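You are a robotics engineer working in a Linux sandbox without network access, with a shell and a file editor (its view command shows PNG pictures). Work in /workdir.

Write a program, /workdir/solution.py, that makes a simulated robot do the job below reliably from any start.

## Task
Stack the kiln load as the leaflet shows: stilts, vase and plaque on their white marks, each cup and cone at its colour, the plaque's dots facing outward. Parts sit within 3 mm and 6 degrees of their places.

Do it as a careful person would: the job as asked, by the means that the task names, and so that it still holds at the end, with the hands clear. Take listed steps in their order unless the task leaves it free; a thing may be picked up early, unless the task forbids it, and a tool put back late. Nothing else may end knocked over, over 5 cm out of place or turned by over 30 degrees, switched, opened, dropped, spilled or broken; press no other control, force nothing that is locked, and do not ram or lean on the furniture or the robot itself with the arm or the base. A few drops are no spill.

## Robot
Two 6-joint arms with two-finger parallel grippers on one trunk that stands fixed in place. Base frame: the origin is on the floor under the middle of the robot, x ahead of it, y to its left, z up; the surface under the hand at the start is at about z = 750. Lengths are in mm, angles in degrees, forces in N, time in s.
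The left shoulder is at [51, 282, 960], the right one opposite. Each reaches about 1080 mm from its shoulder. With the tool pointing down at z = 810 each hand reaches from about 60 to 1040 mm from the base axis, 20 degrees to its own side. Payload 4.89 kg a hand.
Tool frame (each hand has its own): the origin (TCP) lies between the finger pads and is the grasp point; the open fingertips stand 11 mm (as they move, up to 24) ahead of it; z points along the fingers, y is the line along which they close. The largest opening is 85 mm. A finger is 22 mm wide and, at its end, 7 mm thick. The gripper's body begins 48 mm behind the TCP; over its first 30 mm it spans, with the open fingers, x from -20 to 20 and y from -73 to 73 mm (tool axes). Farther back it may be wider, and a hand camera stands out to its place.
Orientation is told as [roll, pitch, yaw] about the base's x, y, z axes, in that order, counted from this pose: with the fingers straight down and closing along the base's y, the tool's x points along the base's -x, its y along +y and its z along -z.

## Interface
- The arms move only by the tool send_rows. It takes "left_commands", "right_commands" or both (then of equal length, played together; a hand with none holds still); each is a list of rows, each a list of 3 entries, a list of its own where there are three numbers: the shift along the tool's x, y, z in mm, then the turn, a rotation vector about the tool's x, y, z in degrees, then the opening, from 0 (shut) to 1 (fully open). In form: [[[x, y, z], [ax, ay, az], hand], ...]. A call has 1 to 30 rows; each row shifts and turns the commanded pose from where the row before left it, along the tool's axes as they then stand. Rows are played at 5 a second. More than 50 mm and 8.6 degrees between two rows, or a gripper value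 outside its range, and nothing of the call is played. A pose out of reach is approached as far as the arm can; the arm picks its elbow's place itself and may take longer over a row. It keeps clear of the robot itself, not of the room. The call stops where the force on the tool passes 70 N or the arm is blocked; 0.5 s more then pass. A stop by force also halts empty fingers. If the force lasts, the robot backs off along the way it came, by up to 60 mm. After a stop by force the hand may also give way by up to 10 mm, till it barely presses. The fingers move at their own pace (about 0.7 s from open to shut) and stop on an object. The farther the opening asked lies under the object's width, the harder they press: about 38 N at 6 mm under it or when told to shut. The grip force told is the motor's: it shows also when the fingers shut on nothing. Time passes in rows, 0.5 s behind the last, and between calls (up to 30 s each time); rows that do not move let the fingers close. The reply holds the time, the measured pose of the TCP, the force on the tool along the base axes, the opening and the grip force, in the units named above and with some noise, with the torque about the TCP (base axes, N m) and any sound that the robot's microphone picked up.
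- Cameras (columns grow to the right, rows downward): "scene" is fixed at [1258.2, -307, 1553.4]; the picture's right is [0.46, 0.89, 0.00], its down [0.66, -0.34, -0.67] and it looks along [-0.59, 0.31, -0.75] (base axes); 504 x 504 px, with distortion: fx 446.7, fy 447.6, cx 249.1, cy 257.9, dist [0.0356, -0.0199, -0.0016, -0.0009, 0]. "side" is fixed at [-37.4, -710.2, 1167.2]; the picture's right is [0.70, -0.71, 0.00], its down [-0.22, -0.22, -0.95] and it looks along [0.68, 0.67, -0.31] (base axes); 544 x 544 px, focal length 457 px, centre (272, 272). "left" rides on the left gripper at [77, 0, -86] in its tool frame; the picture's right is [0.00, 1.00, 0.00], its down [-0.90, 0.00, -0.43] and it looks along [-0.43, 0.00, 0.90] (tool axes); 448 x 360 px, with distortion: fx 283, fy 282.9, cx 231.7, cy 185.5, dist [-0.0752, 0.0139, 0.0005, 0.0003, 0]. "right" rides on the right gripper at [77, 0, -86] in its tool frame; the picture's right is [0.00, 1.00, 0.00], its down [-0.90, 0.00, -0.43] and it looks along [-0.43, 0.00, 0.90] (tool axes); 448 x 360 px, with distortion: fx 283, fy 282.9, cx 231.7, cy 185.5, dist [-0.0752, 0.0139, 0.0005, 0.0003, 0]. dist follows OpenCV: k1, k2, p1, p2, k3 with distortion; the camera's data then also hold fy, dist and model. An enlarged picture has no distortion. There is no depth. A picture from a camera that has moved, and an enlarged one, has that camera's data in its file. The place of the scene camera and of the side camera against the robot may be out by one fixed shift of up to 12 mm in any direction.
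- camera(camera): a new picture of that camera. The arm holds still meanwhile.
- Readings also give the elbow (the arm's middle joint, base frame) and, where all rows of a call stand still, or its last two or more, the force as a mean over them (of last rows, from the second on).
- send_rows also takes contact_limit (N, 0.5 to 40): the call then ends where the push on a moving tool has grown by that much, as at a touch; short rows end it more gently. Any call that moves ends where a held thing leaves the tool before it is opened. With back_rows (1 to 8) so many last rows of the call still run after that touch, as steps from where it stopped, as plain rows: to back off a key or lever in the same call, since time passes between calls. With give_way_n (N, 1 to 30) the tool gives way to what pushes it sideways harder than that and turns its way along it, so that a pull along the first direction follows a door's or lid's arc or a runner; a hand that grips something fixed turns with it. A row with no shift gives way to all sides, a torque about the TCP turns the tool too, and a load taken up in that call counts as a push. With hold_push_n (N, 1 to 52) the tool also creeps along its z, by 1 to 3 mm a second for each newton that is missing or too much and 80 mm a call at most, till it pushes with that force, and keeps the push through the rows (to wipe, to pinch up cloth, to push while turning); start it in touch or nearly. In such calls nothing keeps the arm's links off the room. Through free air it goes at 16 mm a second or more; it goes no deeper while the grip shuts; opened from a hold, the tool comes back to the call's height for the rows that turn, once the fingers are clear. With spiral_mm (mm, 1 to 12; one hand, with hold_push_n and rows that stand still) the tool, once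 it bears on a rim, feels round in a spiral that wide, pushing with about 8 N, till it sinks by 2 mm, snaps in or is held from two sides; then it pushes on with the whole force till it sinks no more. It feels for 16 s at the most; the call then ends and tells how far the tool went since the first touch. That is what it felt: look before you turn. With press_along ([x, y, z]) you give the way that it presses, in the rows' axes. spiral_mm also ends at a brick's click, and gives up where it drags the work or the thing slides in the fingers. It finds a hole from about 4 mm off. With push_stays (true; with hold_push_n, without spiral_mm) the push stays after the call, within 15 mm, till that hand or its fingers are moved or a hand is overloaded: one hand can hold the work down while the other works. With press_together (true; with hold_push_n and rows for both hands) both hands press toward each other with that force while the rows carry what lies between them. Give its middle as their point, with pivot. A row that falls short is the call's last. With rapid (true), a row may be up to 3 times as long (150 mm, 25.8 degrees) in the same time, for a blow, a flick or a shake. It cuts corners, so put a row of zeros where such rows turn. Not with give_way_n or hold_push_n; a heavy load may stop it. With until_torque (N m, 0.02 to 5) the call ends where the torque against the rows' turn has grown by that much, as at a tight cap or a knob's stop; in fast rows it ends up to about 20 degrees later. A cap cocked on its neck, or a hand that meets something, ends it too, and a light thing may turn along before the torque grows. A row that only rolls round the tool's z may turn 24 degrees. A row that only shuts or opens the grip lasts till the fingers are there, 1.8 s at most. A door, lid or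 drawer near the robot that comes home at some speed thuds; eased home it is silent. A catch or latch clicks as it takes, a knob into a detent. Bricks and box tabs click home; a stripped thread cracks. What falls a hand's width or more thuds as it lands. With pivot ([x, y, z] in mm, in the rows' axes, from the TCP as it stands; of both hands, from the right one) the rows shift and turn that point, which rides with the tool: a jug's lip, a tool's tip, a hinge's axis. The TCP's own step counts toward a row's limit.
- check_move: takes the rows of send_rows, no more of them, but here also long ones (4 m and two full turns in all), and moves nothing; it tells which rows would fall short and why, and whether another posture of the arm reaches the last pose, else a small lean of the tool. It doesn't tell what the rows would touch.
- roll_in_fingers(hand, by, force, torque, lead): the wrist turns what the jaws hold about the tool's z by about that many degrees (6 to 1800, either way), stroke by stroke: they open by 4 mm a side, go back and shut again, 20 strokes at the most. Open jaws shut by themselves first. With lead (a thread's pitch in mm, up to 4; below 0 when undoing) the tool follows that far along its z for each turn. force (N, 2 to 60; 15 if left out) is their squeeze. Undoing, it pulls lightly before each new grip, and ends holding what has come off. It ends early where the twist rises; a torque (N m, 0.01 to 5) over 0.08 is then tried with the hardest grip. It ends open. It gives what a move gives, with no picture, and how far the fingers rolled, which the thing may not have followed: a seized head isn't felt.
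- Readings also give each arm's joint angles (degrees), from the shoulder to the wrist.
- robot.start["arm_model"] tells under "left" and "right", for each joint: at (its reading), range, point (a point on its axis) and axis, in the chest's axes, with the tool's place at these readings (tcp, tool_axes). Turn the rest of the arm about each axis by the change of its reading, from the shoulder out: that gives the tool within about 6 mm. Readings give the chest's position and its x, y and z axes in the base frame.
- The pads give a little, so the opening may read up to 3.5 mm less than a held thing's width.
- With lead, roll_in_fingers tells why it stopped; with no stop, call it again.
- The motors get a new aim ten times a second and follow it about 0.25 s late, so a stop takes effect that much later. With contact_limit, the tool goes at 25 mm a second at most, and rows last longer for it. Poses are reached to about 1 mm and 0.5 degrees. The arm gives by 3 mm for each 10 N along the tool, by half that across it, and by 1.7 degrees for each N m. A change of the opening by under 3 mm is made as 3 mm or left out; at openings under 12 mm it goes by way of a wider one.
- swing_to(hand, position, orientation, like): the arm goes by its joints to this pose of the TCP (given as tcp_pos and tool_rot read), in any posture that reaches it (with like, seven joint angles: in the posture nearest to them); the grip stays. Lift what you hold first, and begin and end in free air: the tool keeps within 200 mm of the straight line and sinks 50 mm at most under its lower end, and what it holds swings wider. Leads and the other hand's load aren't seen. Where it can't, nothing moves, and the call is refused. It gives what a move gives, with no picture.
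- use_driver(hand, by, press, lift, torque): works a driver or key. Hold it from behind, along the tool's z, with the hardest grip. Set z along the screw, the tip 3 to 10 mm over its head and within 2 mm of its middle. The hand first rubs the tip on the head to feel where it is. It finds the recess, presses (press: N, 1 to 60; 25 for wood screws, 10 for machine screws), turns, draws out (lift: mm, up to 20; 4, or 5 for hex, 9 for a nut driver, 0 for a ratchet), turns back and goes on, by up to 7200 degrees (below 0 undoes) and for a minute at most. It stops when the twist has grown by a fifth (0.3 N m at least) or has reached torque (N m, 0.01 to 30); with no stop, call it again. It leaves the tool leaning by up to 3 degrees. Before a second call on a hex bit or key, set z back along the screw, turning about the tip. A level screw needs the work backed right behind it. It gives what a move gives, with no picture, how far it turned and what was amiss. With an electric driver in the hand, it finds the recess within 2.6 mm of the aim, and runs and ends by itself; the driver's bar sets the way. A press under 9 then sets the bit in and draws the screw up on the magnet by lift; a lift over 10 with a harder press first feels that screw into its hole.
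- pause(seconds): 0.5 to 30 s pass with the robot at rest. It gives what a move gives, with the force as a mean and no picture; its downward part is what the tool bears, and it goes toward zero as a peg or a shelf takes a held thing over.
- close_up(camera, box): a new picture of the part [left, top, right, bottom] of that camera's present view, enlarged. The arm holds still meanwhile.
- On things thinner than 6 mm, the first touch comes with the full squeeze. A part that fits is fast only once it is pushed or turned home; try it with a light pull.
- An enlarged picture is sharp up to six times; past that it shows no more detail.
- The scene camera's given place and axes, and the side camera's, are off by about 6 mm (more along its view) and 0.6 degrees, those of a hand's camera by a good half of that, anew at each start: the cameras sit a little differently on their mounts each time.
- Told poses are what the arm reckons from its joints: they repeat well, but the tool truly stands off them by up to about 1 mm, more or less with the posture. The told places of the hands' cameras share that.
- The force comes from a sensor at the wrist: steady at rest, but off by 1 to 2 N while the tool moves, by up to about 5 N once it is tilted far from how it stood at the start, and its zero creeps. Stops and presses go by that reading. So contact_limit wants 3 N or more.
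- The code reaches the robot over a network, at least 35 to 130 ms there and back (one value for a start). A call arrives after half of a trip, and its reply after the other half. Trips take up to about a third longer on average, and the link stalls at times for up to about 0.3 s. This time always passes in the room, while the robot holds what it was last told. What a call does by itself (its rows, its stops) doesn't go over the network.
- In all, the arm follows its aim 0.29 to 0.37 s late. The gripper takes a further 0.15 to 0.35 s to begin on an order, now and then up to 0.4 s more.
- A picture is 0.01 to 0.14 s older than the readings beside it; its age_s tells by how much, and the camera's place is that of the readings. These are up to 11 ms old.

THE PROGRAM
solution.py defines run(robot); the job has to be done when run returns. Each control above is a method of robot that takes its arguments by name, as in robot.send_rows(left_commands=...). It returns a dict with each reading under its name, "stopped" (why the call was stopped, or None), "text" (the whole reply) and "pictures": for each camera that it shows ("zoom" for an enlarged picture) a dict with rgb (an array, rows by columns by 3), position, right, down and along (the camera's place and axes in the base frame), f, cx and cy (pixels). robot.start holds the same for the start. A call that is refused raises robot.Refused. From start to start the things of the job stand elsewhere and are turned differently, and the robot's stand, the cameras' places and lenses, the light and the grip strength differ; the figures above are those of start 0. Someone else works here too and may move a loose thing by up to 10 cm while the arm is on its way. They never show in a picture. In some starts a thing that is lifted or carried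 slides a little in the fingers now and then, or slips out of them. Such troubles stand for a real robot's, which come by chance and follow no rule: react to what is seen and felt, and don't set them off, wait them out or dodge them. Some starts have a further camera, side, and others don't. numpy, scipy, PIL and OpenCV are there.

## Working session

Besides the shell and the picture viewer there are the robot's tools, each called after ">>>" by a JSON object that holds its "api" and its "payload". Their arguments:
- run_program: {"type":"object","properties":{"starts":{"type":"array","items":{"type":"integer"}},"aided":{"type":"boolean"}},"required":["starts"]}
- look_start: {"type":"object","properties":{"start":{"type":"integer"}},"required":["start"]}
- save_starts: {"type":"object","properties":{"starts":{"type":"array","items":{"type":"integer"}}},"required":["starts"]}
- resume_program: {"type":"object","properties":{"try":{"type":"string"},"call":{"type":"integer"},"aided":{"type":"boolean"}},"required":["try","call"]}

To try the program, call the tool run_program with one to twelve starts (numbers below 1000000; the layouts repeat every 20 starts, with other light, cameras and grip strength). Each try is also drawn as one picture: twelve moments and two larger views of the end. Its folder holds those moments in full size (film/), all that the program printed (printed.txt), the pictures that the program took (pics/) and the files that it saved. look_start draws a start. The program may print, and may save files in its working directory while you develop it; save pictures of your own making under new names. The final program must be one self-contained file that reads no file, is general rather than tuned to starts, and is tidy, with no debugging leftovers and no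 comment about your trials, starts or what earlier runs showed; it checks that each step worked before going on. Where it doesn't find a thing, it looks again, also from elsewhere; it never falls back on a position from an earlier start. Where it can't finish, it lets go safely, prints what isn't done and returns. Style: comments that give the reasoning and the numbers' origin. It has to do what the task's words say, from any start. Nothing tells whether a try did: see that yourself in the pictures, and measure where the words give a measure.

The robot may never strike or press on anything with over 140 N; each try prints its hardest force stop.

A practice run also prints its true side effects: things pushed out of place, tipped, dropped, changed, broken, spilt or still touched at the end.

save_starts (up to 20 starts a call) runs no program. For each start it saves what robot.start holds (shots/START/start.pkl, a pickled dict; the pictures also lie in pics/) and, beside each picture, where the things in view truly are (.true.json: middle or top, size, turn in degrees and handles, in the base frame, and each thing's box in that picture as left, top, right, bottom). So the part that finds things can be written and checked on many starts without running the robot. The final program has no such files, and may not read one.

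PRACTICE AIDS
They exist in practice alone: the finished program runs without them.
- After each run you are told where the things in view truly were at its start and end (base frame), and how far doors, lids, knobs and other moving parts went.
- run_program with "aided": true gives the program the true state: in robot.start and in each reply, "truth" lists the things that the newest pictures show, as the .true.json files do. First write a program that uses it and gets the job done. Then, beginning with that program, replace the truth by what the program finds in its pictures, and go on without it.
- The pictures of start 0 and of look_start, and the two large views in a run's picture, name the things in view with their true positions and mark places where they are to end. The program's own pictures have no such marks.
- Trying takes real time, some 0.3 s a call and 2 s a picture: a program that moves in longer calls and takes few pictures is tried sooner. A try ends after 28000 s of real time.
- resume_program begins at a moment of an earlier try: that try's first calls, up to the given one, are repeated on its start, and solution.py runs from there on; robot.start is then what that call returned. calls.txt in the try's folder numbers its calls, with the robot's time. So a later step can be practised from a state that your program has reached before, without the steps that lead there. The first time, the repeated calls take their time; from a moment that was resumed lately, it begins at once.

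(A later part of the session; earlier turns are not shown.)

```bash
cd /workdir && cat src/10_geometry.py src/20_parts.py
```

```text
"""Stack a kiln load as its leaflet shows.

The leaflet's order is: stilts, cups, tall props, shelf, vase and plaque, cones, short props,
cover. The hands' cameras first survey the table and are calibrated on the slab. Each part is
then measured just before it is taken, again in the fingers, set down by sight and by touch,
and measured where it rests. After each step of the leaflet the load is inspected. Whatever
has moved or fallen is searched for, set upright if need be, and placed again.
"""

import collections
import copy
import functools
import itertools

import cv2
import numpy as np
from scipy.optimize import least_squares
from scipy.spatial import ConvexHull
from scipy.spatial.transform import Rotation

TABLE = 750.0  # height of the table top, from the robot's description


class Trouble(Exception):
    """A step did not work; the message says what was seen or felt."""


# A picture that shows nothing of use may also leave the arithmetic without an answer.
SETBACKS = Trouble, ValueError, IndexError, cv2.error


# ---------------------------------------------------------------------------------------
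# Poses are 4 x 4 matrices; lengths are in mm and angles in degrees throughout.
# ---------------------------------------------------------------------------------------

def pose(rotation, position=(0, 0, 0)):
    out = np.eye(4)
    out[:3, :3], out[:3, 3] = rotation, position
    return out


def shift(x=0.0, y=0.0, z=0.0):
    return pose(np.eye(3), (x, y, z))


def turn(axis, degrees):
    return pose(Rotation.from_euler(axis, degrees, degrees=True).as_matrix())


def twist(six):
    """The pose given by a shift and a rotation vector."""
    return pose(Rotation.from_rotvec(six[3:], degrees=True).as_matrix(), six[:3])


def untwist(matrix):
    return np.r_[matrix[:3, 3], Rotation.from_matrix(matrix[:3, :3]).as_rotvec(degrees=True)]


def inverse(matrix):
    return pose(matrix[:3, :3].T, -matrix[:3, :3].T @ matrix[:3, 3])


def moved(matrix, points):
    return np.asarray(points) @ matrix[:3, :3].T + matrix[:3, 3]


def wrap(angle, period=360.0):
    return (angle + period / 2) % period - period / 2


def heading(vector):
    return np.degrees(np.arctan2(vector[1], vector[0]))


def lean(matrix):
    """The angle between a pose's z axis and the vertical, 0 when upright."""
    return np.degrees(np.arccos(np.clip(matrix[2, 2], -1, 1)))


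def level(matrix):
    """The same place and heading, standing exactly upright."""
    return shift(*matrix[:3, 3]) @ turn("z", heading(matrix[:3, 0]))


def circle(radius, z, x=0.0, y=0.0, corners=36, first=0.0):
    angles = np.radians(first + np.arange(corners) * 360 / corners)
    return np.c_[x + radius * np.cos(angles), y + radius * np.sin(angles), np.full(corners, z)]


def triangle(side, z, x=0.0, y=0.0):
    """An equilateral triangle about its centroid, with a corner along +y."""
    return circle(side / np.sqrt(3), z, x, y, corners=3, first=90)


def rectangle(length, width, z, y=0.0):
    return np.array([[a * length / 2, y + b * width / 2, z]
                     for a, b in ((1, 1), (-1, 1), (-1, -1), (1, -1))])


def box(xs, ys, zs):
    return np.array(list(itertools.product(xs, ys, zs)), float)


def lathe(profile, x=0.0, y=0.0):
    return np.vstack([circle(radius, z, x, y) for radius, z in profile])


def dotted(loop, spacing):
    """Evenly spaced points along a closed polygon, and the direction at each."""
    steps = np.roll(loop, -1, axis=0) - loop
    lengths = np.linalg.norm(steps, axis=1)
    ends = np.cumsum(lengths)
    count = max(3, int(ends[-1] / spacing))
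    along = (np.arange(count) + 0.5) * ends[-1] / count
    edge = np.searchsorted(ends, along)
    directions = steps[edge] / lengths[edge, None]
    return loop[edge] + directions * (along - ends[edge] + lengths[edge])[:, None], directions


class Shape:
    """A body as a union of convex pieces, with the lines that show on its surface."""

    def __init__(self, pieces, lines=()):
        self.pieces, self.lines = list(pieces), list(lines)
        self.planes = [np.unique(ConvexHull(p).equations.round(4), axis=0) for p in self.pieces]
        self.points = np.vstack(self.pieces)
        low, high = self.points.min(axis=0), self.points.max(axis=0)
        self.height = high[2]
        self.middle = (low + high) / 2
        self.radius = np.linalg.norm(self.points - self.middle, axis=1).max()

    def hides(self, eye, points, margin):
        """Which points the body, grown by the margin, hides from the eye (body frame)."""
        hidden = np.zeros(len(points), bool)
        rays = points - eye
        share = np.clip(rays @ (self.middle - eye) / (rays ** 2).sum(axis=1), 0, 1)
        miss = np.linalg.norm(eye + share[:, None] * rays - self.middle, axis=1)
        near = miss < self.radius + 3 * abs(margin)
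        for planes in self.planes if near.any() else ():
            outside = planes[:, :3] @ eye + planes[:, 3] - margin
            rate = rays[near] @ planes[:, :3].T
            crossing = -outside / np.where(rate == 0, 1e-9, rate)
            enters = np.where(rate < 0, crossing, 0).max(axis=1)
            leaves = np.where(rate >= 0, crossing, 1).min(axis=1)
            hidden[near] |= np.maximum(enters, 0) < np.minimum(leaves, 1)
        return hidden


# ---------------------------------------------------------------------------------------
# The kit. Sizes were measured in enlarged pictures. A part's origin is the middle of its
# foot; seen from the kiln's front, x points to the right and y to the back.
# ---------------------------------------------------------------------------------------

POSTS = ((0.0, 52.0), (-80.0, -50.0), (80.0, -50.0))  # pegs, props and the plates' holes
RINGS = ((-43.0, 0.0), (43.0, 0.0))                   # the cups' marks on the slab
VASE_MARK = (-68.0, 32.0)                             # the shelf's two white marks
PLAQUE_MARK = (0.0, -46.0)
FINGER_HOLES = ((-27.0, 5.0), (27.0, 5.0))            # a plate is lifted by the web between
SOCKETS = ((-30.0, -2.0), (0.0, -2.0), (30.0, -2.0))  # in the plaque, corners to the back
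SLAB_TOP, PLATE_TOP, SOCKET_FLOOR, RACK_FLOOR = 20.0, 9.0, 6.0, 4.0
TALL, SHORT, SPIGOT = 85.0, 70.0, 16.0                # the props' shoulders, and what is above


def plate(marks=()):
    holes = ([circle(6.7, PLATE_TOP, *at) for at in POSTS]
             + [circle(15.3, PLATE_TOP, *at) for at in FINGER_HOLES])
    return Shape([box((-99.9, 99.9), (-69.9, 69.9), (0, PLATE_TOP))],
                 [rectangle(199.8, 139.8, PLATE_TOP), *holes, *marks])


def prop(shoulder):
    rim, top = shoulder - 0.4, shoulder + SPIGOT + 0.4
    return Shape([lathe([(13.4, 0), (14, 0.6), (14, rim)]),
                  lathe([(6, rim), (6, top - 2), (4, top)])],
                 [circle(14, rim), circle(4, top), circle(14, 0.5), circle(8.2, 0)])


def cone():
    foot, waist, tip = triangle(16.2, 0), triangle(16.4, 30), triangle(5.3, 54)
    ridges = [np.array([a[k], b[k]]) for a, b in ((foot, waist), (waist, tip)) for k in range(3)]
    return Shape([np.vstack([foot, waist, tip])], [tip, foot, *ridges])


PEGS = Shape([lathe([(5.8, 19.5), (5.8, 24.5), (4, 26.5)], *at) for at in POSTS],
             [circle(4, 26.5, *at) for at in POSTS])
SLAB = Shape([box((-99.9, 99.9), (-69.9, 69.9), (0, 19)), *PEGS.pieces],
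             [circle(r, SLAB_TOP, *at) for at in RINGS for r in (27.2, 32)]
             + [rectangle(199.8, 139.8, 19), *PEGS.lines])
SHELF = plate([circle(22.2, PLATE_TOP + 0.3, *VASE_MARK), circle(26.8, PLATE_TOP + 0.3, *VASE_MARK),
               rectangle(94, 34, PLATE_TOP + 0.3, PLAQUE_MARK[1])])
COVER = plate()
STAND = Shape([box((x - 7, x + 7), (-62, 62), (0, 22)) for x in (-58, 58)])  # under a waiting plate
RACK = Shape([box((-65, 65), (-19, 19), (0, 12))],
             [rectangle(130, 38, 12)] + [circle(10.3, 12, x) for x in (-44, 0, 44)])
STILT = Shape([lathe([(23.3, 0), (24, 1), (24, 11.2), (21, 14.2)])]
              + [lathe([(3, 14.2), (1.1, 18)], *at) for at in circle(13.5, 0, corners=3)[:, :2]],
              [circle(21, 14.2), circle(24, 11.2), circle(23.3, 0)])
CUP = Shape([lathe([(22.2, 0), (25, 4.4), (26.5, 22.7), (24.5, 46.5)])],
            [circle(20.9, 46.5), circle(24.5, 46.5), circle(22.2, 0)])
VASE = Shape([lathe([(16.3, 0), (20, 4.3), (20.9, 22.5), (19.6, 27.3), (12.6, 41)]),
              lathe([(4.7, 33), (14, 52.3), (12.5, 53.3)])],
             [circle(14, 52.3), circle(12.5, 53.3), circle(16.3, 0)])
PLAQUE = Shape([box((-45, 45), (-15, 15), (0, 16.2))],
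               [rectangle(90, 30, z) for z in (16.2, 0)]
               + [triangle(22.8, 16.2, *at) for at in SOCKETS])
TALL_PROP, SHORT_PROP, CONE = prop(TALL), prop(SHORT), cone()

ROUND, PLATES = (TALL_PROP, SHORT_PROP, CUP, VASE), (SHELF, COVER)

# The ways in which a shape can rest, by how many quarter turns in the fingers set it upright.
UPRIGHT, ON_SIDE, UPSIDE_DOWN = np.eye(4), turn("x", 90), turn("x", 180)
RESTS = {shape: [[UPRIGHT], [ON_SIDE], [UPSIDE_DOWN]] for shape in (*ROUND, STILT)}
RESTS |= {shape: [[UPRIGHT]] for shape in PLATES}
RESTS[CONE] = [[UPRIGHT], [ON_SIDE]]
RESTS[PLAQUE] = [[UPRIGHT], [turn("y", 90), turn("y", -90)], [ON_SIDE, turn("x", -90), UPSIDE_DOWN]]


def resting(shape, attitude):
    """A shape in some attitude, with its middle over the origin and its lowest point at 0."""
    middle = moved(attitude, shape.middle)
    return shift(-middle[0], -middle[1], -moved(attitude, shape.points)[:, 2].min()) @ attitude


def turns_to_right(shape, at):
    """How many quarter turns a part is from upright."""
    if shape is not PLAQUE:  # the others have like sides all round
        return min(round(lean(at) / 90), len(RESTS[shape]) - 1)
    return max((attitude[2, :3] @ at[2, :3], turns)
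               for turns, attitudes in enumerate(RESTS[shape]) for attitude in attitudes)[1]


def tip_reach(opening):
    """How far the fingertips stand ahead of the TCP: they swing on links of 57 mm."""
    return 24.2 - 57 + np.sqrt(57 ** 2 - (opening / 2 - 6) ** 2)


@functools.cache
def fingers(opening):
    """Both fingers in the tool frame, as the other hand's camera shows them from two sides."""
    pad, tip = opening / 2, tip_reach(opening)
    pieces = []
    for side in (1, -1):
        for sections in (((11, pad, pad + 7, tip), (11, pad, pad + 13, tip - 12),
                          (11, pad, pad + 13, tip - 40)),
                         ((14, pad, pad + 32, tip - 41), (14, 30, 61 + pad / 5, -90)),
                         ((20, pad, pad + 14, tip - 38), (20, 5, 20, -80))):
            pieces.append(np.vstack([box((-half, half), (side * inner, side * outer), [z])
                                     for half, inner, outer, z in sections]))
    return Shape(pieces)


HAND_BODY = Shape([box((-20, 20), (-38, 38), (-47, -95)),       # palm
                   lathe([(39, -95), (39, -240)]),              # body and force sensor
                   box((38, 98), (-22, 22), (-81, -114)),       # camera
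                   box((-55, -28), (-19, 19), (-81, -120))])    # connector
```

```bash
cd /workdir && cat src/30_views.py src/40_search.py
```

```text
# ---------------------------------------------------------------------------------------
# Pictures, and measuring a body in them by its edges
# ---------------------------------------------------------------------------------------

# The share of a body's edges that must show for it to count as seen. A part that is there
# shows 0.45 to 0.95 of them, one that has been moved away about 0.1.
SEEN = 0.33


class View:
    """An undistorted picture from a hand's camera, with the hand that shows in it."""

    def __init__(self, picture, camera, opening):
        self.rgb = picture["rgb"].astype(np.float32)
        self.size = np.array(self.rgb.shape[1::-1])
        self.f, self.centre = picture["f"], np.array([picture["cx"], picture["cy"]])
        self.told, self.camera, self.reading = camera_pose(picture), camera, camera.reading
        self.hand = fingers(round(opening))
        red, green, blue = cv2.split(cv2.GaussianBlur(self.rgb, (0, 0), 0.8))
        # Colour differences count double: shadows change the brightness but not the hue.
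        self.channels = cv2.merge([(red + green + blue) / 3, 2 * (red - green), 2 * (green - blue)])

    @property
    def pose(self):
        return self.camera.offset @ self.told @ self.camera.mount

    @property
    def tool(self):
        return self.camera.offset @ self.told @ inverse(self.camera.told_mount)

    def project(self, points, camera=None):
        local = moved(inverse(self.pose if camera is None else camera), points)
        return self.centre + self.f * local[..., :2] / np.maximum(local[..., 2:], 1)

    def scale(self, point):
        """Pixels to the millimetre at a point."""
        return self.f / max(moved(inverse(self.pose), point)[2], 1)

    def shows(self, points, bodies=()):
        """Which points lie in the picture, clear of the hand and of these (shape, pose)."""
        pixels = self.project(points)
        seen = ((pixels > 3) & (pixels < self.size - 4)).all(axis=1)
        for shape, at, margin in [(self.hand, self.tool, 1.5), *((s, a, -0.3) for s, a in bodies)]:
            back = inverse(at)
            seen[seen] = ~shape.hides(moved(back, self.pose[:3, 3]), moved(back, points[seen]),
                                      margin)
        return seen

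    def outline(self, shape, at):
        """Each piece's silhouette, as a loop of points in the body's frame."""
        return [piece[cv2.convexHull(self.project(moved(at, piece)).astype(np.float32),
                                     returnPoints=False)[:, 0]] for piece in shape.pieces]


def camera_pose(picture):
    axes = np.column_stack([picture["right"], picture["down"], picture["along"]])
    return pose(Rotation.from_matrix(axes).as_matrix(), picture["position"])


def sample(image, pixels):
    pixels = np.float32(pixels)
    return cv2.remap(image, pixels[..., 0], pixels[..., 1], cv2.INTER_LINEAR,
                     borderMode=cv2.BORDER_REPLICATE)


class Edges:
    """What a view shows across the lines where a body at some pose would have its edges."""

    def __init__(self, view, shape, at, others, reach):
        self.view = view
        self.scale = view.scale(moved(at, shape.middle))
        loops = view.outline(shape, at) + shape.lines
        points, directions = (np.vstack(a) for a in
                              zip(*(dotted(loop, max(1.0, 6 / self.scale)) for loop in loops)))
        seen = view.shows(moved(at, points), [(shape, at), *others])
        self.points = points[seen]
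        self.pixels = view.project(moved(at, self.points))
        along = view.project(moved(at, self.points + 0.1 * directions[seen])) - self.pixels
        along /= np.linalg.norm(along, axis=1, keepdims=True) + 1e-9
        self.normals = along[:, ::-1] * (1, -1)
        self.half = int(reach * self.scale) + 4
        if not seen.any():
            return
        across = np.arange(-self.half - 1, self.half + 2)[:, None] * self.normals[:, None]
        # Averaging along the edge takes out the camera's grain.
        profile = np.mean([sample(view.channels, (self.pixels + k * along)[:, None] + across)
                           for k in (-3, -1.5, 0, 1.5, 3)], axis=0)
        self.strength = np.linalg.norm(profile[:, 2:] - profile[:, :-2], axis=2) / 2
        # An edge stands out from the slope around it, which a shadow's soft rim doesn't.
        # Grain leaves about 1 grey level a pixel, so from 2.5 on it counts as half sure.
        floor = cv2.morphologyEx(self.strength, cv2.MORPH_OPEN, np.ones((1, 11), np.uint8))
        sharp = (self.strength - floor) ** 2
        self.sureness = sharp / (sharp + 2.5 ** 2)

    def offsets(self, at, camera=None):
        """How far, in pixels across each line, the edges move when the body stands at `at`."""
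        pixels = self.view.project(moved(at, self.points), camera)
        return ((pixels - self.pixels) * self.normals).sum(axis=1)

    def nearest(self, spread):
        """The best edge near each line: its offset in pixels, and how sure it is."""
        left, mid, right = self.strength[:, :-2], self.strength[:, 1:-1], self.strength[:, 2:]
        steps = np.arange(1 - self.half, self.half)
        weight = (self.sureness[:, 1:-1] * ((mid >= left) & (mid > right))
                  * np.exp(-0.5 * (steps / spread) ** 2))
        best = np.arange(len(mid)), (weight * mid ** 0.3).argmax(axis=1)
        bend = np.minimum(left[best] - 2 * mid[best] + right[best], -1e-6)
        fraction = np.clip((left[best] - right[best]) / (2 * bend), -1, 1)
        return steps[best[1]] + fraction, weight[best]


class Trial:
    """One guess at a body's pose, to be bettered against some views.

    `play` tells how far the guess may be out along and about the axes of `frame`.
    """

    def __init__(self, views, shape, guess, play, others, frame):
        self.views, self.shape, self.guess, self.others = views, shape, guess, others
        self.frame = shift(*moved(guess, shape.middle)) if frame is None else frame
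        self.free = np.flatnonzero(play)
        self.play = np.array(play, float)[self.free]
        self.values, self.coarse = np.zeros(len(self.free)), 1.0

    def placed(self, values):
        six = np.zeros(6)
        six[self.free] = values
        return self.frame @ twist(six) @ inverse(self.frame) @ self.guess

    def edges(self, reach):
        edges = (Edges(view, self.shape, self.placed(self.values), self.others, reach)
                 for view in self.views)
        return [e for e in edges if len(e.points) > 10]

    def search(self):
        """Try all poses within the play; return the share of edges that the best one meets."""
        ends = [moved(self.placed(end), self.shape.points) for end in np.diag(self.play)]
        edges = self.edges(np.linalg.norm(np.linalg.norm(
            ends - moved(self.guess, self.shape.points), axis=2).max(axis=1)))
        if not edges:
            return 0.0
        rates = [np.array([e.offsets(self.placed(0.1 * unit)) * 10
                           for unit in np.eye(len(self.free))]) for e in edges]
        # The grid is as fine as 2 pixels where 6000 poses allow it.
        counts = self.play * np.sqrt((np.hstack(rates) ** 2).mean(axis=1)) / 2
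        while np.prod(2 * (counts / self.coarse).round() + 1) > 6000:
            self.coarse *= 1.15
        grid = np.array(list(itertools.product(*(
            np.arange(-n, n + 1) * p / max(n, 1)
            for p, n in zip(self.play, (counts / self.coarse).round())))))
        votes = 0
        for e, rate in zip(edges, rates):
            soft = cv2.GaussianBlur(e.sureness, (0, 1), 0.8 * self.coarse)
            index = np.clip((grid @ rate).round().astype(int) + e.half, 0, 2 * e.half)
            votes = votes + soft[np.arange(len(soft)), index].sum(axis=1)
        self.values = grid[np.argmax(votes)]
        return votes.max() / sum(len(e.points) for e in edges)

    def polish(self):
        """Draw the pose onto the nearest edges; return it, and the share that confirm it."""
        scale = min(view.scale(moved(self.guess, self.shape.middle)) for view in self.views)
        for spread in (3.0 * self.coarse, 2.5, 1.5):
            edges = self.edges(2.5 * spread / scale)
            if not edges:
                return self.guess, 0.0
            found = [e.nearest(spread) for e in edges]

            def misfit(values):
                at = self.placed(values)
                return np.concatenate([(e.offsets(at) - offset) * np.sqrt(weight)
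                                       for e, (offset, weight) in zip(edges, found)]
                                      + [0.5 * values / self.play])

            self.values = least_squares(misfit, self.values, loss="cauchy", f_scale=spread / 3,
                                        max_nfev=15).x
        at = self.placed(self.values)
        return at, np.concatenate([weight * (abs(e.offsets(at) - offset) < 1.5)
                                   for e, (offset, weight) in zip(edges, found)]).mean()


def fit(views, shape, guesses, play, others=(), frame=None):
    """Measure a body from one or more guesses: its pose, and the share of edges confirmed.

    Without a frame, the play counts along and about the base's axes, at the body's middle.
    """
    trials = [Trial(views, shape, guess, play, others, frame)
              for guess in np.reshape(guesses, (-1, 4, 4))]
    trials.sort(key=lambda trial: -trial.search())
    return max((trial.polish() for trial in trials[:4]), key=lambda result: result[1])


def spikes_turn(view, at):
    """The turn that brings a stilt's model onto its three dark spikes."""
    # Three circles in steps of 3 degrees: inside the spikes, through them, and outside.
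    circles = [view.project(moved(at, circle(r, 15.5, corners=120))) for r in (8, 13.5, 19)]
    inside, through, outside = sample(view.channels, circles)[..., 0]
    dark = np.log((inside + outside) / 2 + 4) - np.log(through + 4)
    dark = np.convolve(np.tile(dark, 3), np.hanning(11), "same")[120:240]
    return turn("z", 3 * np.argmax(dark.reshape(3, 40).sum(axis=0)))


def calibrate(camera, views, slab):
    """Find how a camera really sits on its hand from views of the slab; return the slab.

    The told mount is out by about 4 mm and 0.4 degrees. Views from several sides and
    heights agree on one place for the slab only with the true mount.
    """
    poses = [fit([view], SLAB, slab, (9, 9, 4, 0, 0, 3))[0] for view in views]
    # Only the pegs tell the slab's front from its back, and wide views hardly show them.
    # Close ones confirm half of their edges the right way round, and a tenth the wrong way.
    front = max(np.eye(4), turn("z", 180), key=lambda end: sum(
        fit([view], PEGS, at @ end, (1, 1, 0, 0, 0, 0))[1] for view, at in zip(views, poses)))
    slab, poses = slab @ front, [at @ front for at in poses]
    spread = np.r_[[4.0] * 3, [0.4] * 3, 20, 20, 2, 10]
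    values = np.r_[untwist(camera.mount), np.zeros(4)]

    def placed(trial):
        return slab @ shift(*trial[6:9]) @ turn("z", trial[9])

    for window in (3.0, 2.0, 1.5):
        edges = [Edges(view, SLAB, at, (), 3) for view, at in zip(views, poses)]
        edges = [e for e in edges if len(e.points)]
        found = [e.nearest(window) for e in edges]

        def misfit(trial):
            # Edges count in tenths: those of one view share that view's error of pose.
            return np.concatenate(
                [(e.offsets(placed(trial), e.view.told @ twist(trial[:6])) - offset)
                 * np.sqrt(weight) for e, (offset, weight) in zip(edges, found)]
                + [2 * trial / spread])

        values = least_squares(misfit, values, loss="soft_l1", x_scale=spread).x
        camera.mount = twist(values[:6])
        poses = [fit([view], SLAB, placed(values), (1, 1, 1, 0, 0, 0.5))[0] for view in views]
    scatter = max(np.linalg.norm((at - placed(values))[:2, 3]) for at in poses)
    return placed(values), scatter


# ---------------------------------------------------------------------------------------
# Finding things anywhere on the table
# ---------------------------------------------------------------------------------------

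CELL = 2.0                                    # of the maps; a wide view resolves 1.6 mm
MAP_X = np.arange(200.0, 1120.0, CELL)        # all of the table that the hands can reach
MAP_Y = np.arange(-700.0, 760.0, CELL)


def log_chroma(rgb):
    red, green, blue = cv2.split(np.log(cv2.GaussianBlur(rgb, (0, 0), 0.8) + 4))
    return red - green, green - blue


def commonest_chroma(views):
    """The wood's colour as one camera renders it: the commonest colour in wide views."""
    a, b = (np.concatenate(c).ravel() for c in zip(*(log_chroma(view.rgb) for view in views)))
    light = np.concatenate([view.rgb[..., 1] for view in views]).ravel()
    counts, a_bins, b_bins = np.histogram2d(a, b, 100, ((-0.3, 0.7), (-0.2, 0.8)), weights=light)
    i, j = np.unravel_index(cv2.GaussianBlur(counts, (0, 0), 2).argmax(), counts.shape)
    near = (abs(a - a_bins[i]) < 0.05) & (abs(b - b_bins[j]) < 0.08)
    return np.median(a[near]), np.median(b[near])


def tints(view):
    """Each pixel's colour against the wood's, which cancels the light and the camera's cast.

    The first value runs from blue through grey and wood to yellow, the second from green to red.
    """
    a, b = (c - wood for c, wood in zip(log_chroma(view.rgb), view.camera.wood))
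    return cv2.merge([0.47 * a + 0.88 * b, 0.88 * a - 0.47 * b])


# What the parts' colours read as; cream and grey lie between (-0.1, 0) and (-0.28, 0).
TINTS = {"terracotta": (0.27, 0.3), "pink": (-0.06, 0.25), "green": (0, -0.26),
         "yellow": (0.5, -0.23), "blue": (-0.48, -0.08)}


def read_colours(view, marks, colours):
    """Which of the marks, each given by points on it, has which of the colours."""
    seen = [np.median(sample(tints(view), view.project(mark)[None])[0], axis=0) for mark in marks]
    return min(itertools.permutations(colours),
               key=lambda order: np.sum((np.array([TINTS[c] for c in order]) - seen) ** 2))


def colour_maps(view):
    """How much each pixel looks like each colour, from 0 to 1; borders lie between the TINTS."""
    warm, rosy = cv2.split(tints(view))

    def ramp(value, none, full):
        return np.clip((value - none) / (full - none), 0, 1).astype(np.float32)

    neutral = ramp(abs(rosy), 0.1, 0.05)
    return {"terracotta": ramp(rosy, 0.1, 0.2) * ramp(warm - 0.4 * rosy, -0.06, 0.02),
            "pink": ramp(rosy, 0.05, 0.14) * ramp(warm - 0.4 * rosy, 0.02, -0.06),
            "green": ramp(rosy, -0.07, -0.16) * ramp(warm + rosy, 0.1, 0) * ramp(warm, -0.3, -0.2),
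            "yellow": ramp(rosy, -0.05, -0.13) * ramp(warm + rosy, -0.02, 0.08),
            "blue": ramp(warm + rosy, -0.33, -0.45) * ramp(warm - rosy, -0.15, -0.25),
            "pale": ramp(warm, -0.03, -0.11) * ramp(warm, -0.42, -0.34) * neutral,
            "wood": ramp(warm, -0.13, -0.09) * neutral}


def hand_mask(view):
    """1 where the picture shows the room, 0 where it shows the fingers."""
    mask = np.ones(view.size[::-1], np.float32)
    for loop in view.outline(view.hand, view.tool):
        cv2.fillConvexPoly(mask, np.int32(view.project(moved(view.tool, loop))), 0)
    return cv2.erode(mask, np.ones((9, 9), np.uint8))


def from_above(view, image, z):
    """An image of a view, laid out on the map as if all that it shows lay at height z."""
    corners = np.float32([[0, 0], [1, 0], [1, 1], [0, 1]]) * 50
    foot = view.pose[:2, 3] + 100 * view.pose[:2, 2]
    cells = (foot + corners - (MAP_X[0], MAP_Y[0])) / CELL
    pixels = view.project(np.c_[foot + corners, np.full(4, z)])
    to_pixels = cv2.getPerspectiveTransform(np.float32(cells), np.float32(pixels))
    return cv2.warpPerspective(image, to_pixels, (len(MAP_X), len(MAP_Y)),
                               flags=cv2.INTER_LINEAR | cv2.WARP_INVERSE_MAP)


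def find_flat(views, shape, z, taken=(), near=None):
    """The pose at which a flat thing's lines, with its foot at z, best match the views.

    Edges are kept as directions with the angle doubled, so that light and dark don't matter.
    """
    field, cover = 0, 0
    for view in views:
        flat = from_above(view, view.channels, z + shape.lines[0][0, 2])
        seen = cv2.erode(from_above(view, hand_mask(view), z + shape.lines[0][0, 2]),
                         np.ones((5, 5), np.uint8))
        gx, gy = (cv2.Sobel(flat, -1, *order) / 8 for order in ((1, 0), (0, 1)))
        doubled = np.dstack([(gx * gx - gy * gy).sum(axis=2), (2 * gx * gy).sum(axis=2)])
        field = field + doubled * (seen / ((gx * gx + gy * gy).sum(axis=2) + 4.0 ** 2))[..., None]
        cover = cover + seen
    field = cv2.GaussianBlur(field / np.maximum(cover, 1)[..., None], (0, 0), 1.2)
    points, directions = (np.vstack(a) for a in zip(*(dotted(line, CELL) for line in shape.lines)))
    half = int(shape.radius / CELL) + 2
    field = cv2.copyMakeBorder(field, *[half] * 4, cv2.BORDER_CONSTANT)
    free = np.ones(cover.shape, np.float32)
    for at in taken:
        cv2.circle(free, np.int32((at[:2, 3] - (MAP_X[0], MAP_Y[0])) / CELL), int(70 / CELL), 0, -1)
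    # Near a given point, only 160 mm to each side are searched.
    rows, columns = (np.flatnonzero(abs(axis - near[k]) < 160) if near is not None
                     else np.arange(len(axis)) for axis, k in ((MAP_Y, 1), (MAP_X, 0)))
    field = field[rows[0]:rows[-1] + 2 * half + 1, columns[0]:columns[-1] + 2 * half + 1]
    free, best = free[np.ix_(rows, columns)], (-1.0, None)
    for yaw in range(0, 360, 4):
        cells = (moved(turn("z", yaw), points)[:, :2] / CELL).round().astype(int) + half
        angle = 2 * np.radians(heading(directions.T) + yaw + 90)
        stencil = np.zeros((2 * half + 1, 2 * half + 1, 2), np.float32)
        stencil[cells[:, 1], cells[:, 0]] = np.c_[np.cos(angle), np.sin(angle)] / len(points)
        _, score, _, (i, j) = cv2.minMaxLoc(cv2.matchTemplate(field, stencil, cv2.TM_CCORR) * free)
        if score > best[0]:
            best = score, shift(MAP_X[columns[i]], MAP_Y[rows[j]], z) @ turn("z", yaw)
    return best[::-1]


def facing_most(views, point, count):
    """The views that have a point nearest to their middle."""
    return sorted(views, key=lambda view: abs(view.project(point) / view.size - 0.5).max())[:count]


def fallen_plate(view, shape, point):
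    """Guesses at a plate near a point, at any height of the load and on slopes to 30 degrees.

    A sloping plane is a level one to a camera that is turned the other way.
    """
    slopes = [np.eye(4)] + [turn("z", way) @ turn("x", angle) @ turn("z", -way)
                            for angle in (15, 30) for way in range(0, 360, 60)]
    for z, slope in itertools.product(TABLE + np.arange(0, 201, 20), slopes):
        frame = shift(*point[:2], z) @ slope @ shift(-point[0], -point[1], -z)
        turned = copy.copy(view)
        turned.told = inverse(frame) @ view.told
        at, score = find_flat([turned], shape, z, near=point)
        yield score, frame @ at


def room_limits(views, slab):
    """Where the bare wood ends: at the leaflets ahead (x) and at the wall on the left (y)."""
    seen = sum(from_above(view, hand_mask(view), TABLE) for view in views)
    wood = sum(from_above(view, colour_maps(view)["wood"] * hand_mask(view), TABLE)
               for view in views) / np.maximum(seen, 0.5)
    x, y = slab[:2, 3]
    ahead = wood[abs(MAP_Y - y) < 350].mean(axis=0)
    left = wood[:, abs(MAP_X - x + 100) < 200].mean(axis=1)
    return (np.r_[MAP_X[(MAP_X > x) & (ahead < 0.35)], MAP_X[-1]][0],
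            np.r_[MAP_Y[(MAP_Y > y) & (left < 0.35)], MAP_Y[-1]][0])


class Survey:
    """Wide views in which to look for parts by their colour and outline."""

    def __init__(self, views):
        self.views = views
        self.colours = [colour_maps(view) for view in views]
        self.clear = [hand_mask(view) for view in views]
        for clear in self.clear:
            clear[[0, -1]] = clear[:, [0, -1]] = 0

    def explain(self, colour, points):
        """Take no more notice of a colour within the outline of these points."""
        for view, colours in zip(self.views, self.colours):
            outline = np.int32(cv2.convexHull(np.float32(view.project(points))))
            cv2.fillConvexPoly(colours[colour], outline, 0)

    def likeness(self, colour, shape, at, offsets):
        """For each offset of a pose: the colour just inside the silhouette less that outside."""
        total, count = 0, 0
        middle = moved(at, shape.middle)
        for view, colours, clear in zip(self.views, self.colours, self.clear):
            if abs(view.project(middle) / view.size - 0.5).max() > 0.5:
                continue
            shifts = view.project(middle + offsets) - view.project(middle)
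            scale = view.scale(middle)
            outline = cv2.convexHull(np.float32(view.project(moved(at, shape.points))))[:, 0]
            rim, along = dotted(outline, 4 * scale)
            outward = along[:, ::-1] * (1, -1) * scale
            inside, outside = (shifts[:, None] + rim + mm * outward for mm in (-2.5, 3.5))
            valid = sample(clear, outside) * sample(clear, inside)
            contrast = sample(colours[colour], inside) - sample(colours[colour], outside)
            total, count = total + (valid * contrast).mean(axis=1), count + valid.mean(axis=1)
        # A thing that shows only in part earns only that part of its score.
        return np.zeros(len(offsets)) + total / np.maximum(count, 0.9)

    def mouth_first(self, colour, at):
        """Whether a cup at this pose has its colour under its foot, and none in its mouth."""
        votes = 0
        for (view, colours), (z, sign) in itertools.product(zip(self.views, self.colours),
                                                            ((0, -1), (CUP.height, 1))):
            disc = moved(at, circle(12, z))
            ray = view.pose[:3, 3] - disc.mean(axis=0)
            facing = max(0, sign * ray @ at[:3, 2] / np.linalg.norm(ray))
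            coloured = sample(colours[colour], view.project(disc)[None]).mean()
            votes += sign * facing * (0.5 - coloured)
        debug(f"   mouth {votes:.2f}")
        return votes > 0

    def spots(self, colour, z):
        """Places at a height where all views that see them show this colour, the best first."""
        seen = sum(from_above(view, clear, z) for view, clear in zip(self.views, self.clear))
        share = sum(from_above(view, colours[colour] * clear, z)
                    for view, colours, clear in zip(self.views, self.colours, self.clear))
        share = cv2.GaussianBlur(share / np.maximum(seen, 0.5), (0, 0), 3)
        # Walls and leaflets are pale too, but run on for longer than a part does.
        share -= np.max([cv2.morphologyEx(share, cv2.MORPH_OPEN, np.ones(size, np.uint8))
                         for size in ((55, 1), (1, 55))], axis=0)
        peaks = (share > 0.12) & (share >= cv2.dilate(share, np.ones((13, 13), np.uint8)))
        cells = sorted(zip(*np.nonzero(peaks)), key=lambda cell: -share[cell])
        return [np.array([MAP_X[i], MAP_Y[j]]) for j, i in cells]

    def guesses(self, colour, shape, attitudes, foot, reach, rises=(0,)):
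        """For each attitude, the (likeness, pose) that is best near a point; the best first."""
        steps = np.arange(-reach, reach + 1, 3.0)
        offsets = np.array(list(itertools.product(steps, steps, rises)))
        found = []
        for attitude in attitudes:
            at = shift(*foot) @ resting(shape, attitude)
            scores = self.likeness(colour, shape, at, offsets)
            found.append((scores.max(), shift(*offsets[scores.argmax()]) @ at))
        return sorted(found, key=lambda guess: -guess[0])

    def confirm(self, colour, shape, at, others):
        """A pose bettered by the four views that face it most, and a score for it up to 1."""
        middle = moved(at, shape.middle)
        views = facing_most(self.views, middle, 4)
        swivel = 0 if shape in (*ROUND, STILT) and lean(at) < 5 else 15
        likeness = self.likeness(colour, shape, at, np.zeros((1, 3)))[0]
        if likeness < 0.2:
            return at, 0.0
        at, quality = fit(views, shape, at, (4, 4, 0, 0, 0, swivel), others)
        return at, (likeness + quality) / 2


def all_around(shape, rests, tilts=(np.eye(4),)):
    """Rests and tilts of them at every heading that looks different, 15 degrees apart."""
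    for rest, tilt in itertools.product(rests, tilts):
        same = {PLAQUE: 180, CONE: 120}.get(shape, 15) if abs((tilt @ rest)[2, 2]) > 0.99 else 360
        for yaw in range(0, same, 15):
            yield turn("z", yaw) @ tilt @ rest
```

```bash
cd /workdir && cat src/50_arm.py src/60_plan.py
```

```text
# ---------------------------------------------------------------------------------------
# An arm with its hand and camera
# ---------------------------------------------------------------------------------------

OPEN = 85.0
REST = 430.0, 380.0, 1110.0             # where the left hand waits; the right one opposite
DOWN = np.diag([-1.0, 1.0, -1.0, 1.0])  # the tool's axes with the fingers straight down


def hand_pose(position, yaw=0.0, pitch=0.0):
    """A tool pose; a pitch below 0 points the fingers away from the camera's side."""
    return shift(*position) @ turn("z", yaw) @ turn("y", pitch) @ DOWN


class Arm:
    def __init__(self, robot, side):
        self.robot, self.side = robot, side
        self.sign = 1 if side == "left" else -1
        shoulder = robot.start["arm_model"][side]["point"][0]
        self.base = np.add(robot.start["chest position"], shoulder)
        self.offset = np.eye(4)                # from this arm's reckoning to the common one
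        self.bias = np.zeros(3)                # from its readings to its camera's reckoning
        self.read(robot.start)
        self.aim, self.grip = self.tool, OPEN  # what was last asked for
        self.lens = robot.start["pictures"][side]
        self.told_mount = inverse(self.tool) @ camera_pose(self.lens)
        self.mount = np.eye(4)                 # the camera's true place against the told one
        self.purpose, self.failures = self.tool, []  # tool poses: worked toward, and failed at
        self.wood = None                       # the table's colour in this camera

    def read(self, reply):
        angles = Rotation.from_euler("xyz", reply[f"{self.side}_tool_rot"], degrees=True)
        self.reading = pose(angles.as_matrix(), reply[f"{self.side}_tcp_pos"]) @ DOWN
        self.tool = self.offset @ shift(*self.bias) @ self.reading
        self.opening = reply[f"{self.side}_opening"]
        self.force = np.array(reply[f"{self.side}_ft_force"])

    def align(self, views):
        """Part what lies between readings and camera into the mount and a fixed shift.

        The shift, of about 1 mm, keeps its direction in the room while the hand turns.
        """
        rows = [np.c_[view.reading[:3, :3], np.eye(3)] for view in views]
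        gaps = [(view.told - view.reading)[:3, 3] for view in views]
        solution = np.linalg.lstsq(np.vstack(rows + [0.2 * np.eye(6)[3:]]),
                                   np.concatenate(gaps + [np.zeros(3)]), rcond=None)[0]
        self.told_mount[:3, 3], self.bias = solution[:3], solution[3:]
        debug(f"   aligned {solution.round(1)}")

    def posture(self, tool):
        """For a tool pose: the arm's bearing, the stretch of its two long links, the roll
        of its last joint and the places of the wrist's three joints.

        From the arm model: the wrist lies 242 mm behind the TCP, 134 mm inward of the arm's
        plane and 100 mm on from the forearm's end.
        """
        wrist = tool[:3, 3] - 242 * tool[:3, 2] - self.base
        bearing = np.radians(heading(wrist)) + self.sign * np.arcsin(
            134 / max(np.hypot(*wrist[:2]), 134))
        across = np.array([-np.sin(bearing), np.cos(bearing), 0])
        out = np.cross(tool[:3, 2], across)
        out /= np.linalg.norm(out) + 1e-9
        end = wrist - 100 * out + 134 * self.sign * across
        roll = heading(out @ tool[:3, :2] * -1)
        joints = self.base + np.array([wrist, wrist - 100 * out, end])
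        return np.degrees(bearing), np.linalg.norm(end), roll, joints

    def reaches(self, tool):
        """Whether the arm can take a pose without coming near the rest of the robot."""
        _, stretch, roll, joints = self.posture(tool)
        x, y, z = np.vstack([joints, tool[:3, 3]]).T
        # The other arm waits along a line from its shoulder to REST; each is 200 mm wide.
        beside_arm = np.hypot(np.maximum(x - REST[0], 0), self.sign * y + REST[1]) < 230
        # Low down and within 250 mm of the trunk, the wrist comes up against that.
        beside_trunk = (x < 250) & (z < 1000)
        # The links are 817 mm long together and fold to 150; the roll ends at 175 degrees.
        return 170 < stretch < 805 and abs(roll) < 168 and not (beside_arm | beside_trunk).any()

    def within_reach(self, tool, stretch=810):
        """The pose drawn in toward the shoulder until the arm's links span it."""
        inward = (self.base - tool[:3, 3])[:2]
        for _ in range(6):
            excess = max(0, self.posture(tool)[1] - stretch)
            tool = shift(*excess * inward / np.linalg.norm(inward)) @ tool
        return tool

    def route(self, start, end, step):
        """Poses from start to end, eased, and turning the way that the last joint can."""
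        def parts(tool):
            attitude = Rotation.from_matrix((tool @ DOWN)[:3, :3])
            bearing = self.posture(tool)[0]
            yaw = bearing + wrap(2 * heading(attitude.as_quat()[[3, 2]]) - bearing)
            tilt = Rotation.from_euler("z", -yaw, degrees=True) * attitude
            return np.r_[tool[:3, 3], tilt.as_rotvec(degrees=True), yaw]

        first, change = parts(start), parts(end) - parts(start)
        # A row may take 50 mm and 8.6 degrees.
        rows = max(np.linalg.norm(change[:3]) / step, np.linalg.norm(change[3:]) / 8.2)
        speeds = np.ones(max(1, int(np.ceil(rows))))
        if rows > 0.3 and step > 10:
            speeds = np.r_[0.3, 0.7, np.ones(max(0, int(np.ceil(rows)) - 2)), 0.7, 0.3]
        values = first + np.outer(np.cumsum(speeds) / speeds.sum(), change)
        poses = [shift(*v[:3]) @ turn("z", v[6]) @ twist(np.r_[0, 0, 0, v[3:6]]) @ DOWN
                 for v in values]
        # A leaning hand that turns swings the wrist outward, so the way may have to bend.
        stretch = max(810, self.posture(start)[1], self.posture(end)[1])
        poses = [self.within_reach(tool, stretch) for tool in poses]
        longest = np.linalg.norm(np.diff([start, *poses], axis=0)[:, :3, 3], axis=1).max()
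        return poses if longest < 49.5 else self.route(start, end, step * 0.7)

    def play(self, poses, **options):
        """Send the tool through these poses; return why it stopped early, or None."""
        for first in range(0, len(poses), 30):
            rows = []
            for target in poses[first:first + 30]:
                step = untwist(inverse(self.aim) @ target).tolist()
                rows.append([step[:3], step[3:], self.grip / OPEN])
                self.aim = target
            try:
                reply = self.robot.send_rows(**{f"{self.side}_commands": rows}, **options)
            except self.robot.Refused as refusal:
                self.aim = self.tool
                raise Trouble(f"a move was refused: {refusal}") from refusal
            self.read(reply)
            if reply["stopped"]:
                self.aim = self.tool
                return reply["stopped"]
        return None

    def move(self, *targets, step=48.0):
        """Go through free air by straight legs."""
        poses = [self.aim]
        for target in targets:
            if not np.allclose(poses[-1], target, atol=1e-3):
                poses += self.route(poses[-1], target, step)
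        for first in range(1, max(len(poses), 2), 29):
            part = poses[first:first + 29] or poses
            stopped = self.play(part + part[-1:])
            if stopped:
                raise Trouble(f"the {self.side} arm was stopped: {stopped}")
            # Rows are relative, so the reckoned aim drifts; the readings scatter by 0.3 mm.
            miss = untwist(inverse(self.aim) @ self.tool)
            self.aim = self.aim @ twist(miss / 2)
            if np.linalg.norm(miss) > 8:
                debug("NOTE fell short", miss, self.tool[:3, 3])
                self.aim = self.tool
                self.fail(f"the {self.side} arm fell short of a pose")

    def fail(self, why):
        """Give up a step, and shun from now on the pose that it was to reach."""
        self.failures.append(self.purpose)
        raise Trouble(why)

    def feel(self, target, step, force):
        """Go slowly toward a pose; say whether something was touched on the way."""
        return bool(self.play(self.route(self.aim, target, step), contact_limit=force))

        self.grip = float(np.clip(opening, 0, OPEN))
        self.play([self.aim])

    def facing(self, point, height, yaw=0.0, pitch=0.0):
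        """The tool pose at a height that has a point in the middle of the picture."""
        camera = hand_pose((0, 0, height), yaw, pitch) @ self.told_mount
        hit = camera[:3, 3] + camera[:3, 2] * (point[2] - camera[2, 3]) / camera[2, 2]
        return hand_pose((*(point - hit)[:2], height), yaw, pitch)

    def look(self, points=None):
        """A view of all that the camera sees, or an enlarged one of these points."""
        size = np.array(self.lens["rgb"].shape[1::-1])
        low, span = np.zeros(2), size
        if points is not None:
            local = moved(inverse(self.tool @ self.told_mount @ self.mount), points)
            pixels = np.clip(self.lens["f"] * local[:, :2] / local[:, 2:]
                             + (self.lens["cx"], self.lens["cy"]), 0, size)
            # Pictures are sharp up to six times.
            span = size * np.clip((np.ptp(pixels, axis=0) / size).max(), 1 / 6, 1)
            low = np.clip((pixels.min(axis=0) + pixels.max(axis=0) - span) / 2, 0, size - span)
        corners = np.r_[low, low + span].astype(int).tolist()
        reply = self.robot.close_up(camera=self.side, box=corners)
        view = View(reply["pictures"]["zoom"], self, self.opening)
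        # Rows are relative: counting from the pose seen takes out what the arm fell short by.
        self.tool = self.aim = view.tool
        return view


# ---------------------------------------------------------------------------------------
# Where the hand has room, and how a part can be held
# ---------------------------------------------------------------------------------------

class Obstacles:
    """Bodies as upright prisms: the hand only ever comes down on things from above."""

    def __init__(self, bodies):
        rows = []
        for shape, at in bodies:
            for piece in shape.pieces:
                points = moved(at, piece)
                centre, radius = cv2.minEnclosingCircle(np.float32(points[:, :2]))
                middle, size, angle = cv2.minAreaRect(np.float32(points[:, :2]))
                outline = ((*centre, 0, 0, 0, radius) if np.pi * radius ** 2 < np.prod(size)
                           else (*middle, np.radians(angle), size[0] / 2, size[1] / 2, 0))
                rows.append((*outline, points[:, 2].max()))
        self.x, self.y, self.angle, self.long, self.wide, self.radius, self.top = np.array(rows).T

    def beside(self, points):
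        """The level distance of each point from each prism."""
        dx, dy = points[:, :1] - self.x, points[:, 1:2] - self.y
        along = abs(dx * np.cos(self.angle) + dy * np.sin(self.angle)) - self.long
        across = abs(dy * np.cos(self.angle) - dx * np.sin(self.angle)) - self.wide
        inside = np.minimum(np.maximum(along, across), 0)
        return np.hypot(np.maximum(along, 0), np.maximum(across, 0)) + inside - self.radius

    def gap(self, points):
        """The least level distance between these points and whatever reaches up to them."""
        if points[:, 2].min() < TABLE:
            return -np.inf
        return np.where(points[:, 2:] < self.top, self.beside(points), 1000).min()

    def rise(self, points, margin):
        """How far the points have to rise to pass over all that is within a margin of them."""
        return np.where(self.beside(points) < margin, self.top - points[:, 2:], -1000).max()


@functools.cache
def skin(shape, spacing):
    """Points on a shape's edges, near enough for no part of the kit to fit between them."""
    points = []
    for piece in shape.pieces:
        for a, b in piece[ConvexHull(piece).simplices[:, [0, 1, 1, 2, 2, 0]].reshape(-1, 2)]:
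            points.append(np.linspace(a, b, 2 + int(np.linalg.norm(b - a) / spacing)))
    points = np.vstack(points)
    return points[np.unique((points / spacing).round(), axis=0, return_index=True)[1]]


def hand_points(tool, opening):
    """The hand's surface, set lower by a safe margin: 2 mm at the tips, 10 at the body."""
    local = np.vstack([skin(fingers(round(opening)), 6), skin(HAND_BODY, 12)])
    points = moved(tool, local)
    points[:, 2] -= np.clip((tip_reach(opening) - local[:, 2]) / 6, 2, 10)
    return points


def effort(arm, tool, opening, obstacles, lift):
    """How awkward a tool pose is: 0 when easy, infinite when it or the way up won't do."""
    slant = 180 - lean(tool)
    # The fingers have to close nearly level, from no more than 65 degrees off the vertical.
    if abs(tool[2, 1]) > 0.55 or slant > 65:
        return np.inf
    if not (arm.reaches(tool) and arm.reaches(shift(z=lift) @ tool)):
        return np.inf
    _, stretch, roll, joints = arm.posture(tool)
    # The wrist's joints are housings of about 60 mm radius.
    gap = min(obstacles.gap(hand_points(tool, opening)), obstacles.gap(joints - (0, 0, 65)) - 70)
    if gap < 2:
        return np.inf
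    failures = sum(np.linalg.norm(untwist(inverse(other) @ tool)) < 30 for other in arm.failures)
    return (max(0, 16 - gap) ** 2 / 10 + max(0, stretch - 740) / 12 + abs(roll) / 90
            + slant / 8 + 20 * abs(tool[2, 1]) + 8 * failures)


# For each shape: its width between the pads, how low on it the fingertips go (and how high,
# when it is upside down), how much wider the fingers come in, how far they rise to be clear
# of it, the headings of the grip, and the turn after which it looks the same.
# A cone is gripped by a face and the opposite edge, above what goes into the socket.
# A plate is gripped by the web between its finger holes, with the tips just through them.
Handling = collections.namedtuple("Handling", "width low high spare lift headings period")
ANY = range(0, 360, 15)
HANDLING = {STILT: Handling(48, 3.5, 14.5, 16, 45, ANY, 120),
            CUP: Handling(50, 14, 33, 16, 58, ANY, 15),
            VASE: Handling(40, 6, 33, 16, 70, ANY, 15),
            TALL_PROP: Handling(28, TALL - 29, 50, 16, 70, ANY, 15),
            SHORT_PROP: Handling(28, SHORT - 29, 45, 16, 70, ANY, 15),
            PLAQUE: Handling(30, 3.5, 12.5, 14, 45, (0, 180), 360),
            CONE: Handling(14, 13.5, None, 16, 65, range(0, 360, 60), 120),
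            SHELF: Handling(24, -1, None, 19, 45, (90, 270), 360),
            COVER: Handling(24, -1, None, 19, 45, (90, 270), 360)}
Grasp = collections.namedtuple("Grasp", "tool width opening penalty grounded", defaults=[False])


def pinch(point, yaw, pitch, depth, width):
    """The tool pose that has a point in the middle of the pads, so far up from their tips."""
    return hand_pose(point, yaw, pitch) @ shift(z=depth - tip_reach(width))


@functools.cache
def grasps(shape):
    """The ways to hold a shape, as tool poses in its own frame."""
    width, low, high, spare, _, headings, _ = HANDLING[shape]
    if shape in PLATES:
        # The shallower grip is for a plate flat on the table, the leaning one for a far one.
        return [Grasp(pinch((0, FINGER_HOLES[0][1], tips), yaw, pitch, 0, width),
                      width, width + spare, penalty)
                for yaw in headings
                for tips, pitch, penalty in ((low, 0, 0), (2.5, 0, 5), (1, 8, 15), (1, -8, 15))]
    found = []
    for yaw, pitch, depth in itertools.product(headings, range(-170, 181, 10), (10, 5)):
        # Halfway between a cone's face and its edge is 2.3 mm from its axis.
        x, y, _ = moved(turn("z", yaw + 180 * (yaw % 120 > 0)), (0, 2.3 * (shape is CONE), 0))
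        # The pads' foremost corner comes just to `low`, or to `high`.
        corner = depth * abs(np.cos(np.radians(pitch))) + 11 * abs(np.sin(np.radians(pitch)))
        heights = [low + corner] if abs(pitch) <= 90 else [high - corner] if high else []
        if shape in (TALL_PROP, SHORT_PROP) and abs(abs(pitch) - 90) <= 50:
            heights += [10, 25, 40, low + 24]  # a prop that lies is taken wherever it is free
        found += [Grasp(pinch((x, y, z), yaw, pitch, depth, width), width, width + spare,
                        10 - depth + 8 * (rank > 0)) for rank, z in enumerate(heights)]
        if shape is PLAQUE and depth == 10:  # on its side it is taken by top and bottom
            sideways = shift(z=8) @ turn("z", yaw) @ turn("x", 90)
            found.append(Grasp(sideways @ pinch((0, 0, 3), 0, pitch, depth, 16), 16, 16 + spare, 5))
    if shape is CONE:
        # A cone that lies squirts out of a grip on its sloping faces. But 12 mm from its tip,
        # where it is 10.5 wide, its edges are off the table: a grounded pad's corner gets under.
        for slant, sign in itertools.product((45, 35, 55), (1, -1)):
            point = 0, 11 * np.sin(np.radians(slant)) - 2.2, 41.5 - 11 * np.cos(np.radians(slant))
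            found.append(Grasp(pinch(point, 90 * sign, sign * (90 - slant), 0, 16), 10.5, 26,
                               abs(slant - 45) / 10, grounded=True))
    # Where there is little room the fingers come in narrower.
    return found + [grasp._replace(opening=grasp.width + 8, penalty=grasp.penalty + 12)
                    for grasp in found]


@functools.cache
def righting_grasps(shape, turns):
    """The roomy grasps that suit both a rest and the next one on the way to upright."""
    def suits(grasp, turns, slant):
        return any(180 - lean(rest @ grasp.tool) < slant and abs((rest @ grasp.tool)[2, 1]) < 0.1
                   for rest in RESTS[shape][turns])

    # Setting down from more than 45 degrees often brings the camera too near the table.
    return [grasp for grasp in grasps(shape)
            if grasp.penalty < 8 and grasp.grounded == (shape is CONE and turns > 0)
            and suits(grasp, turns, 61) and suits(grasp, max(turns - 1, 0), 46)]
```

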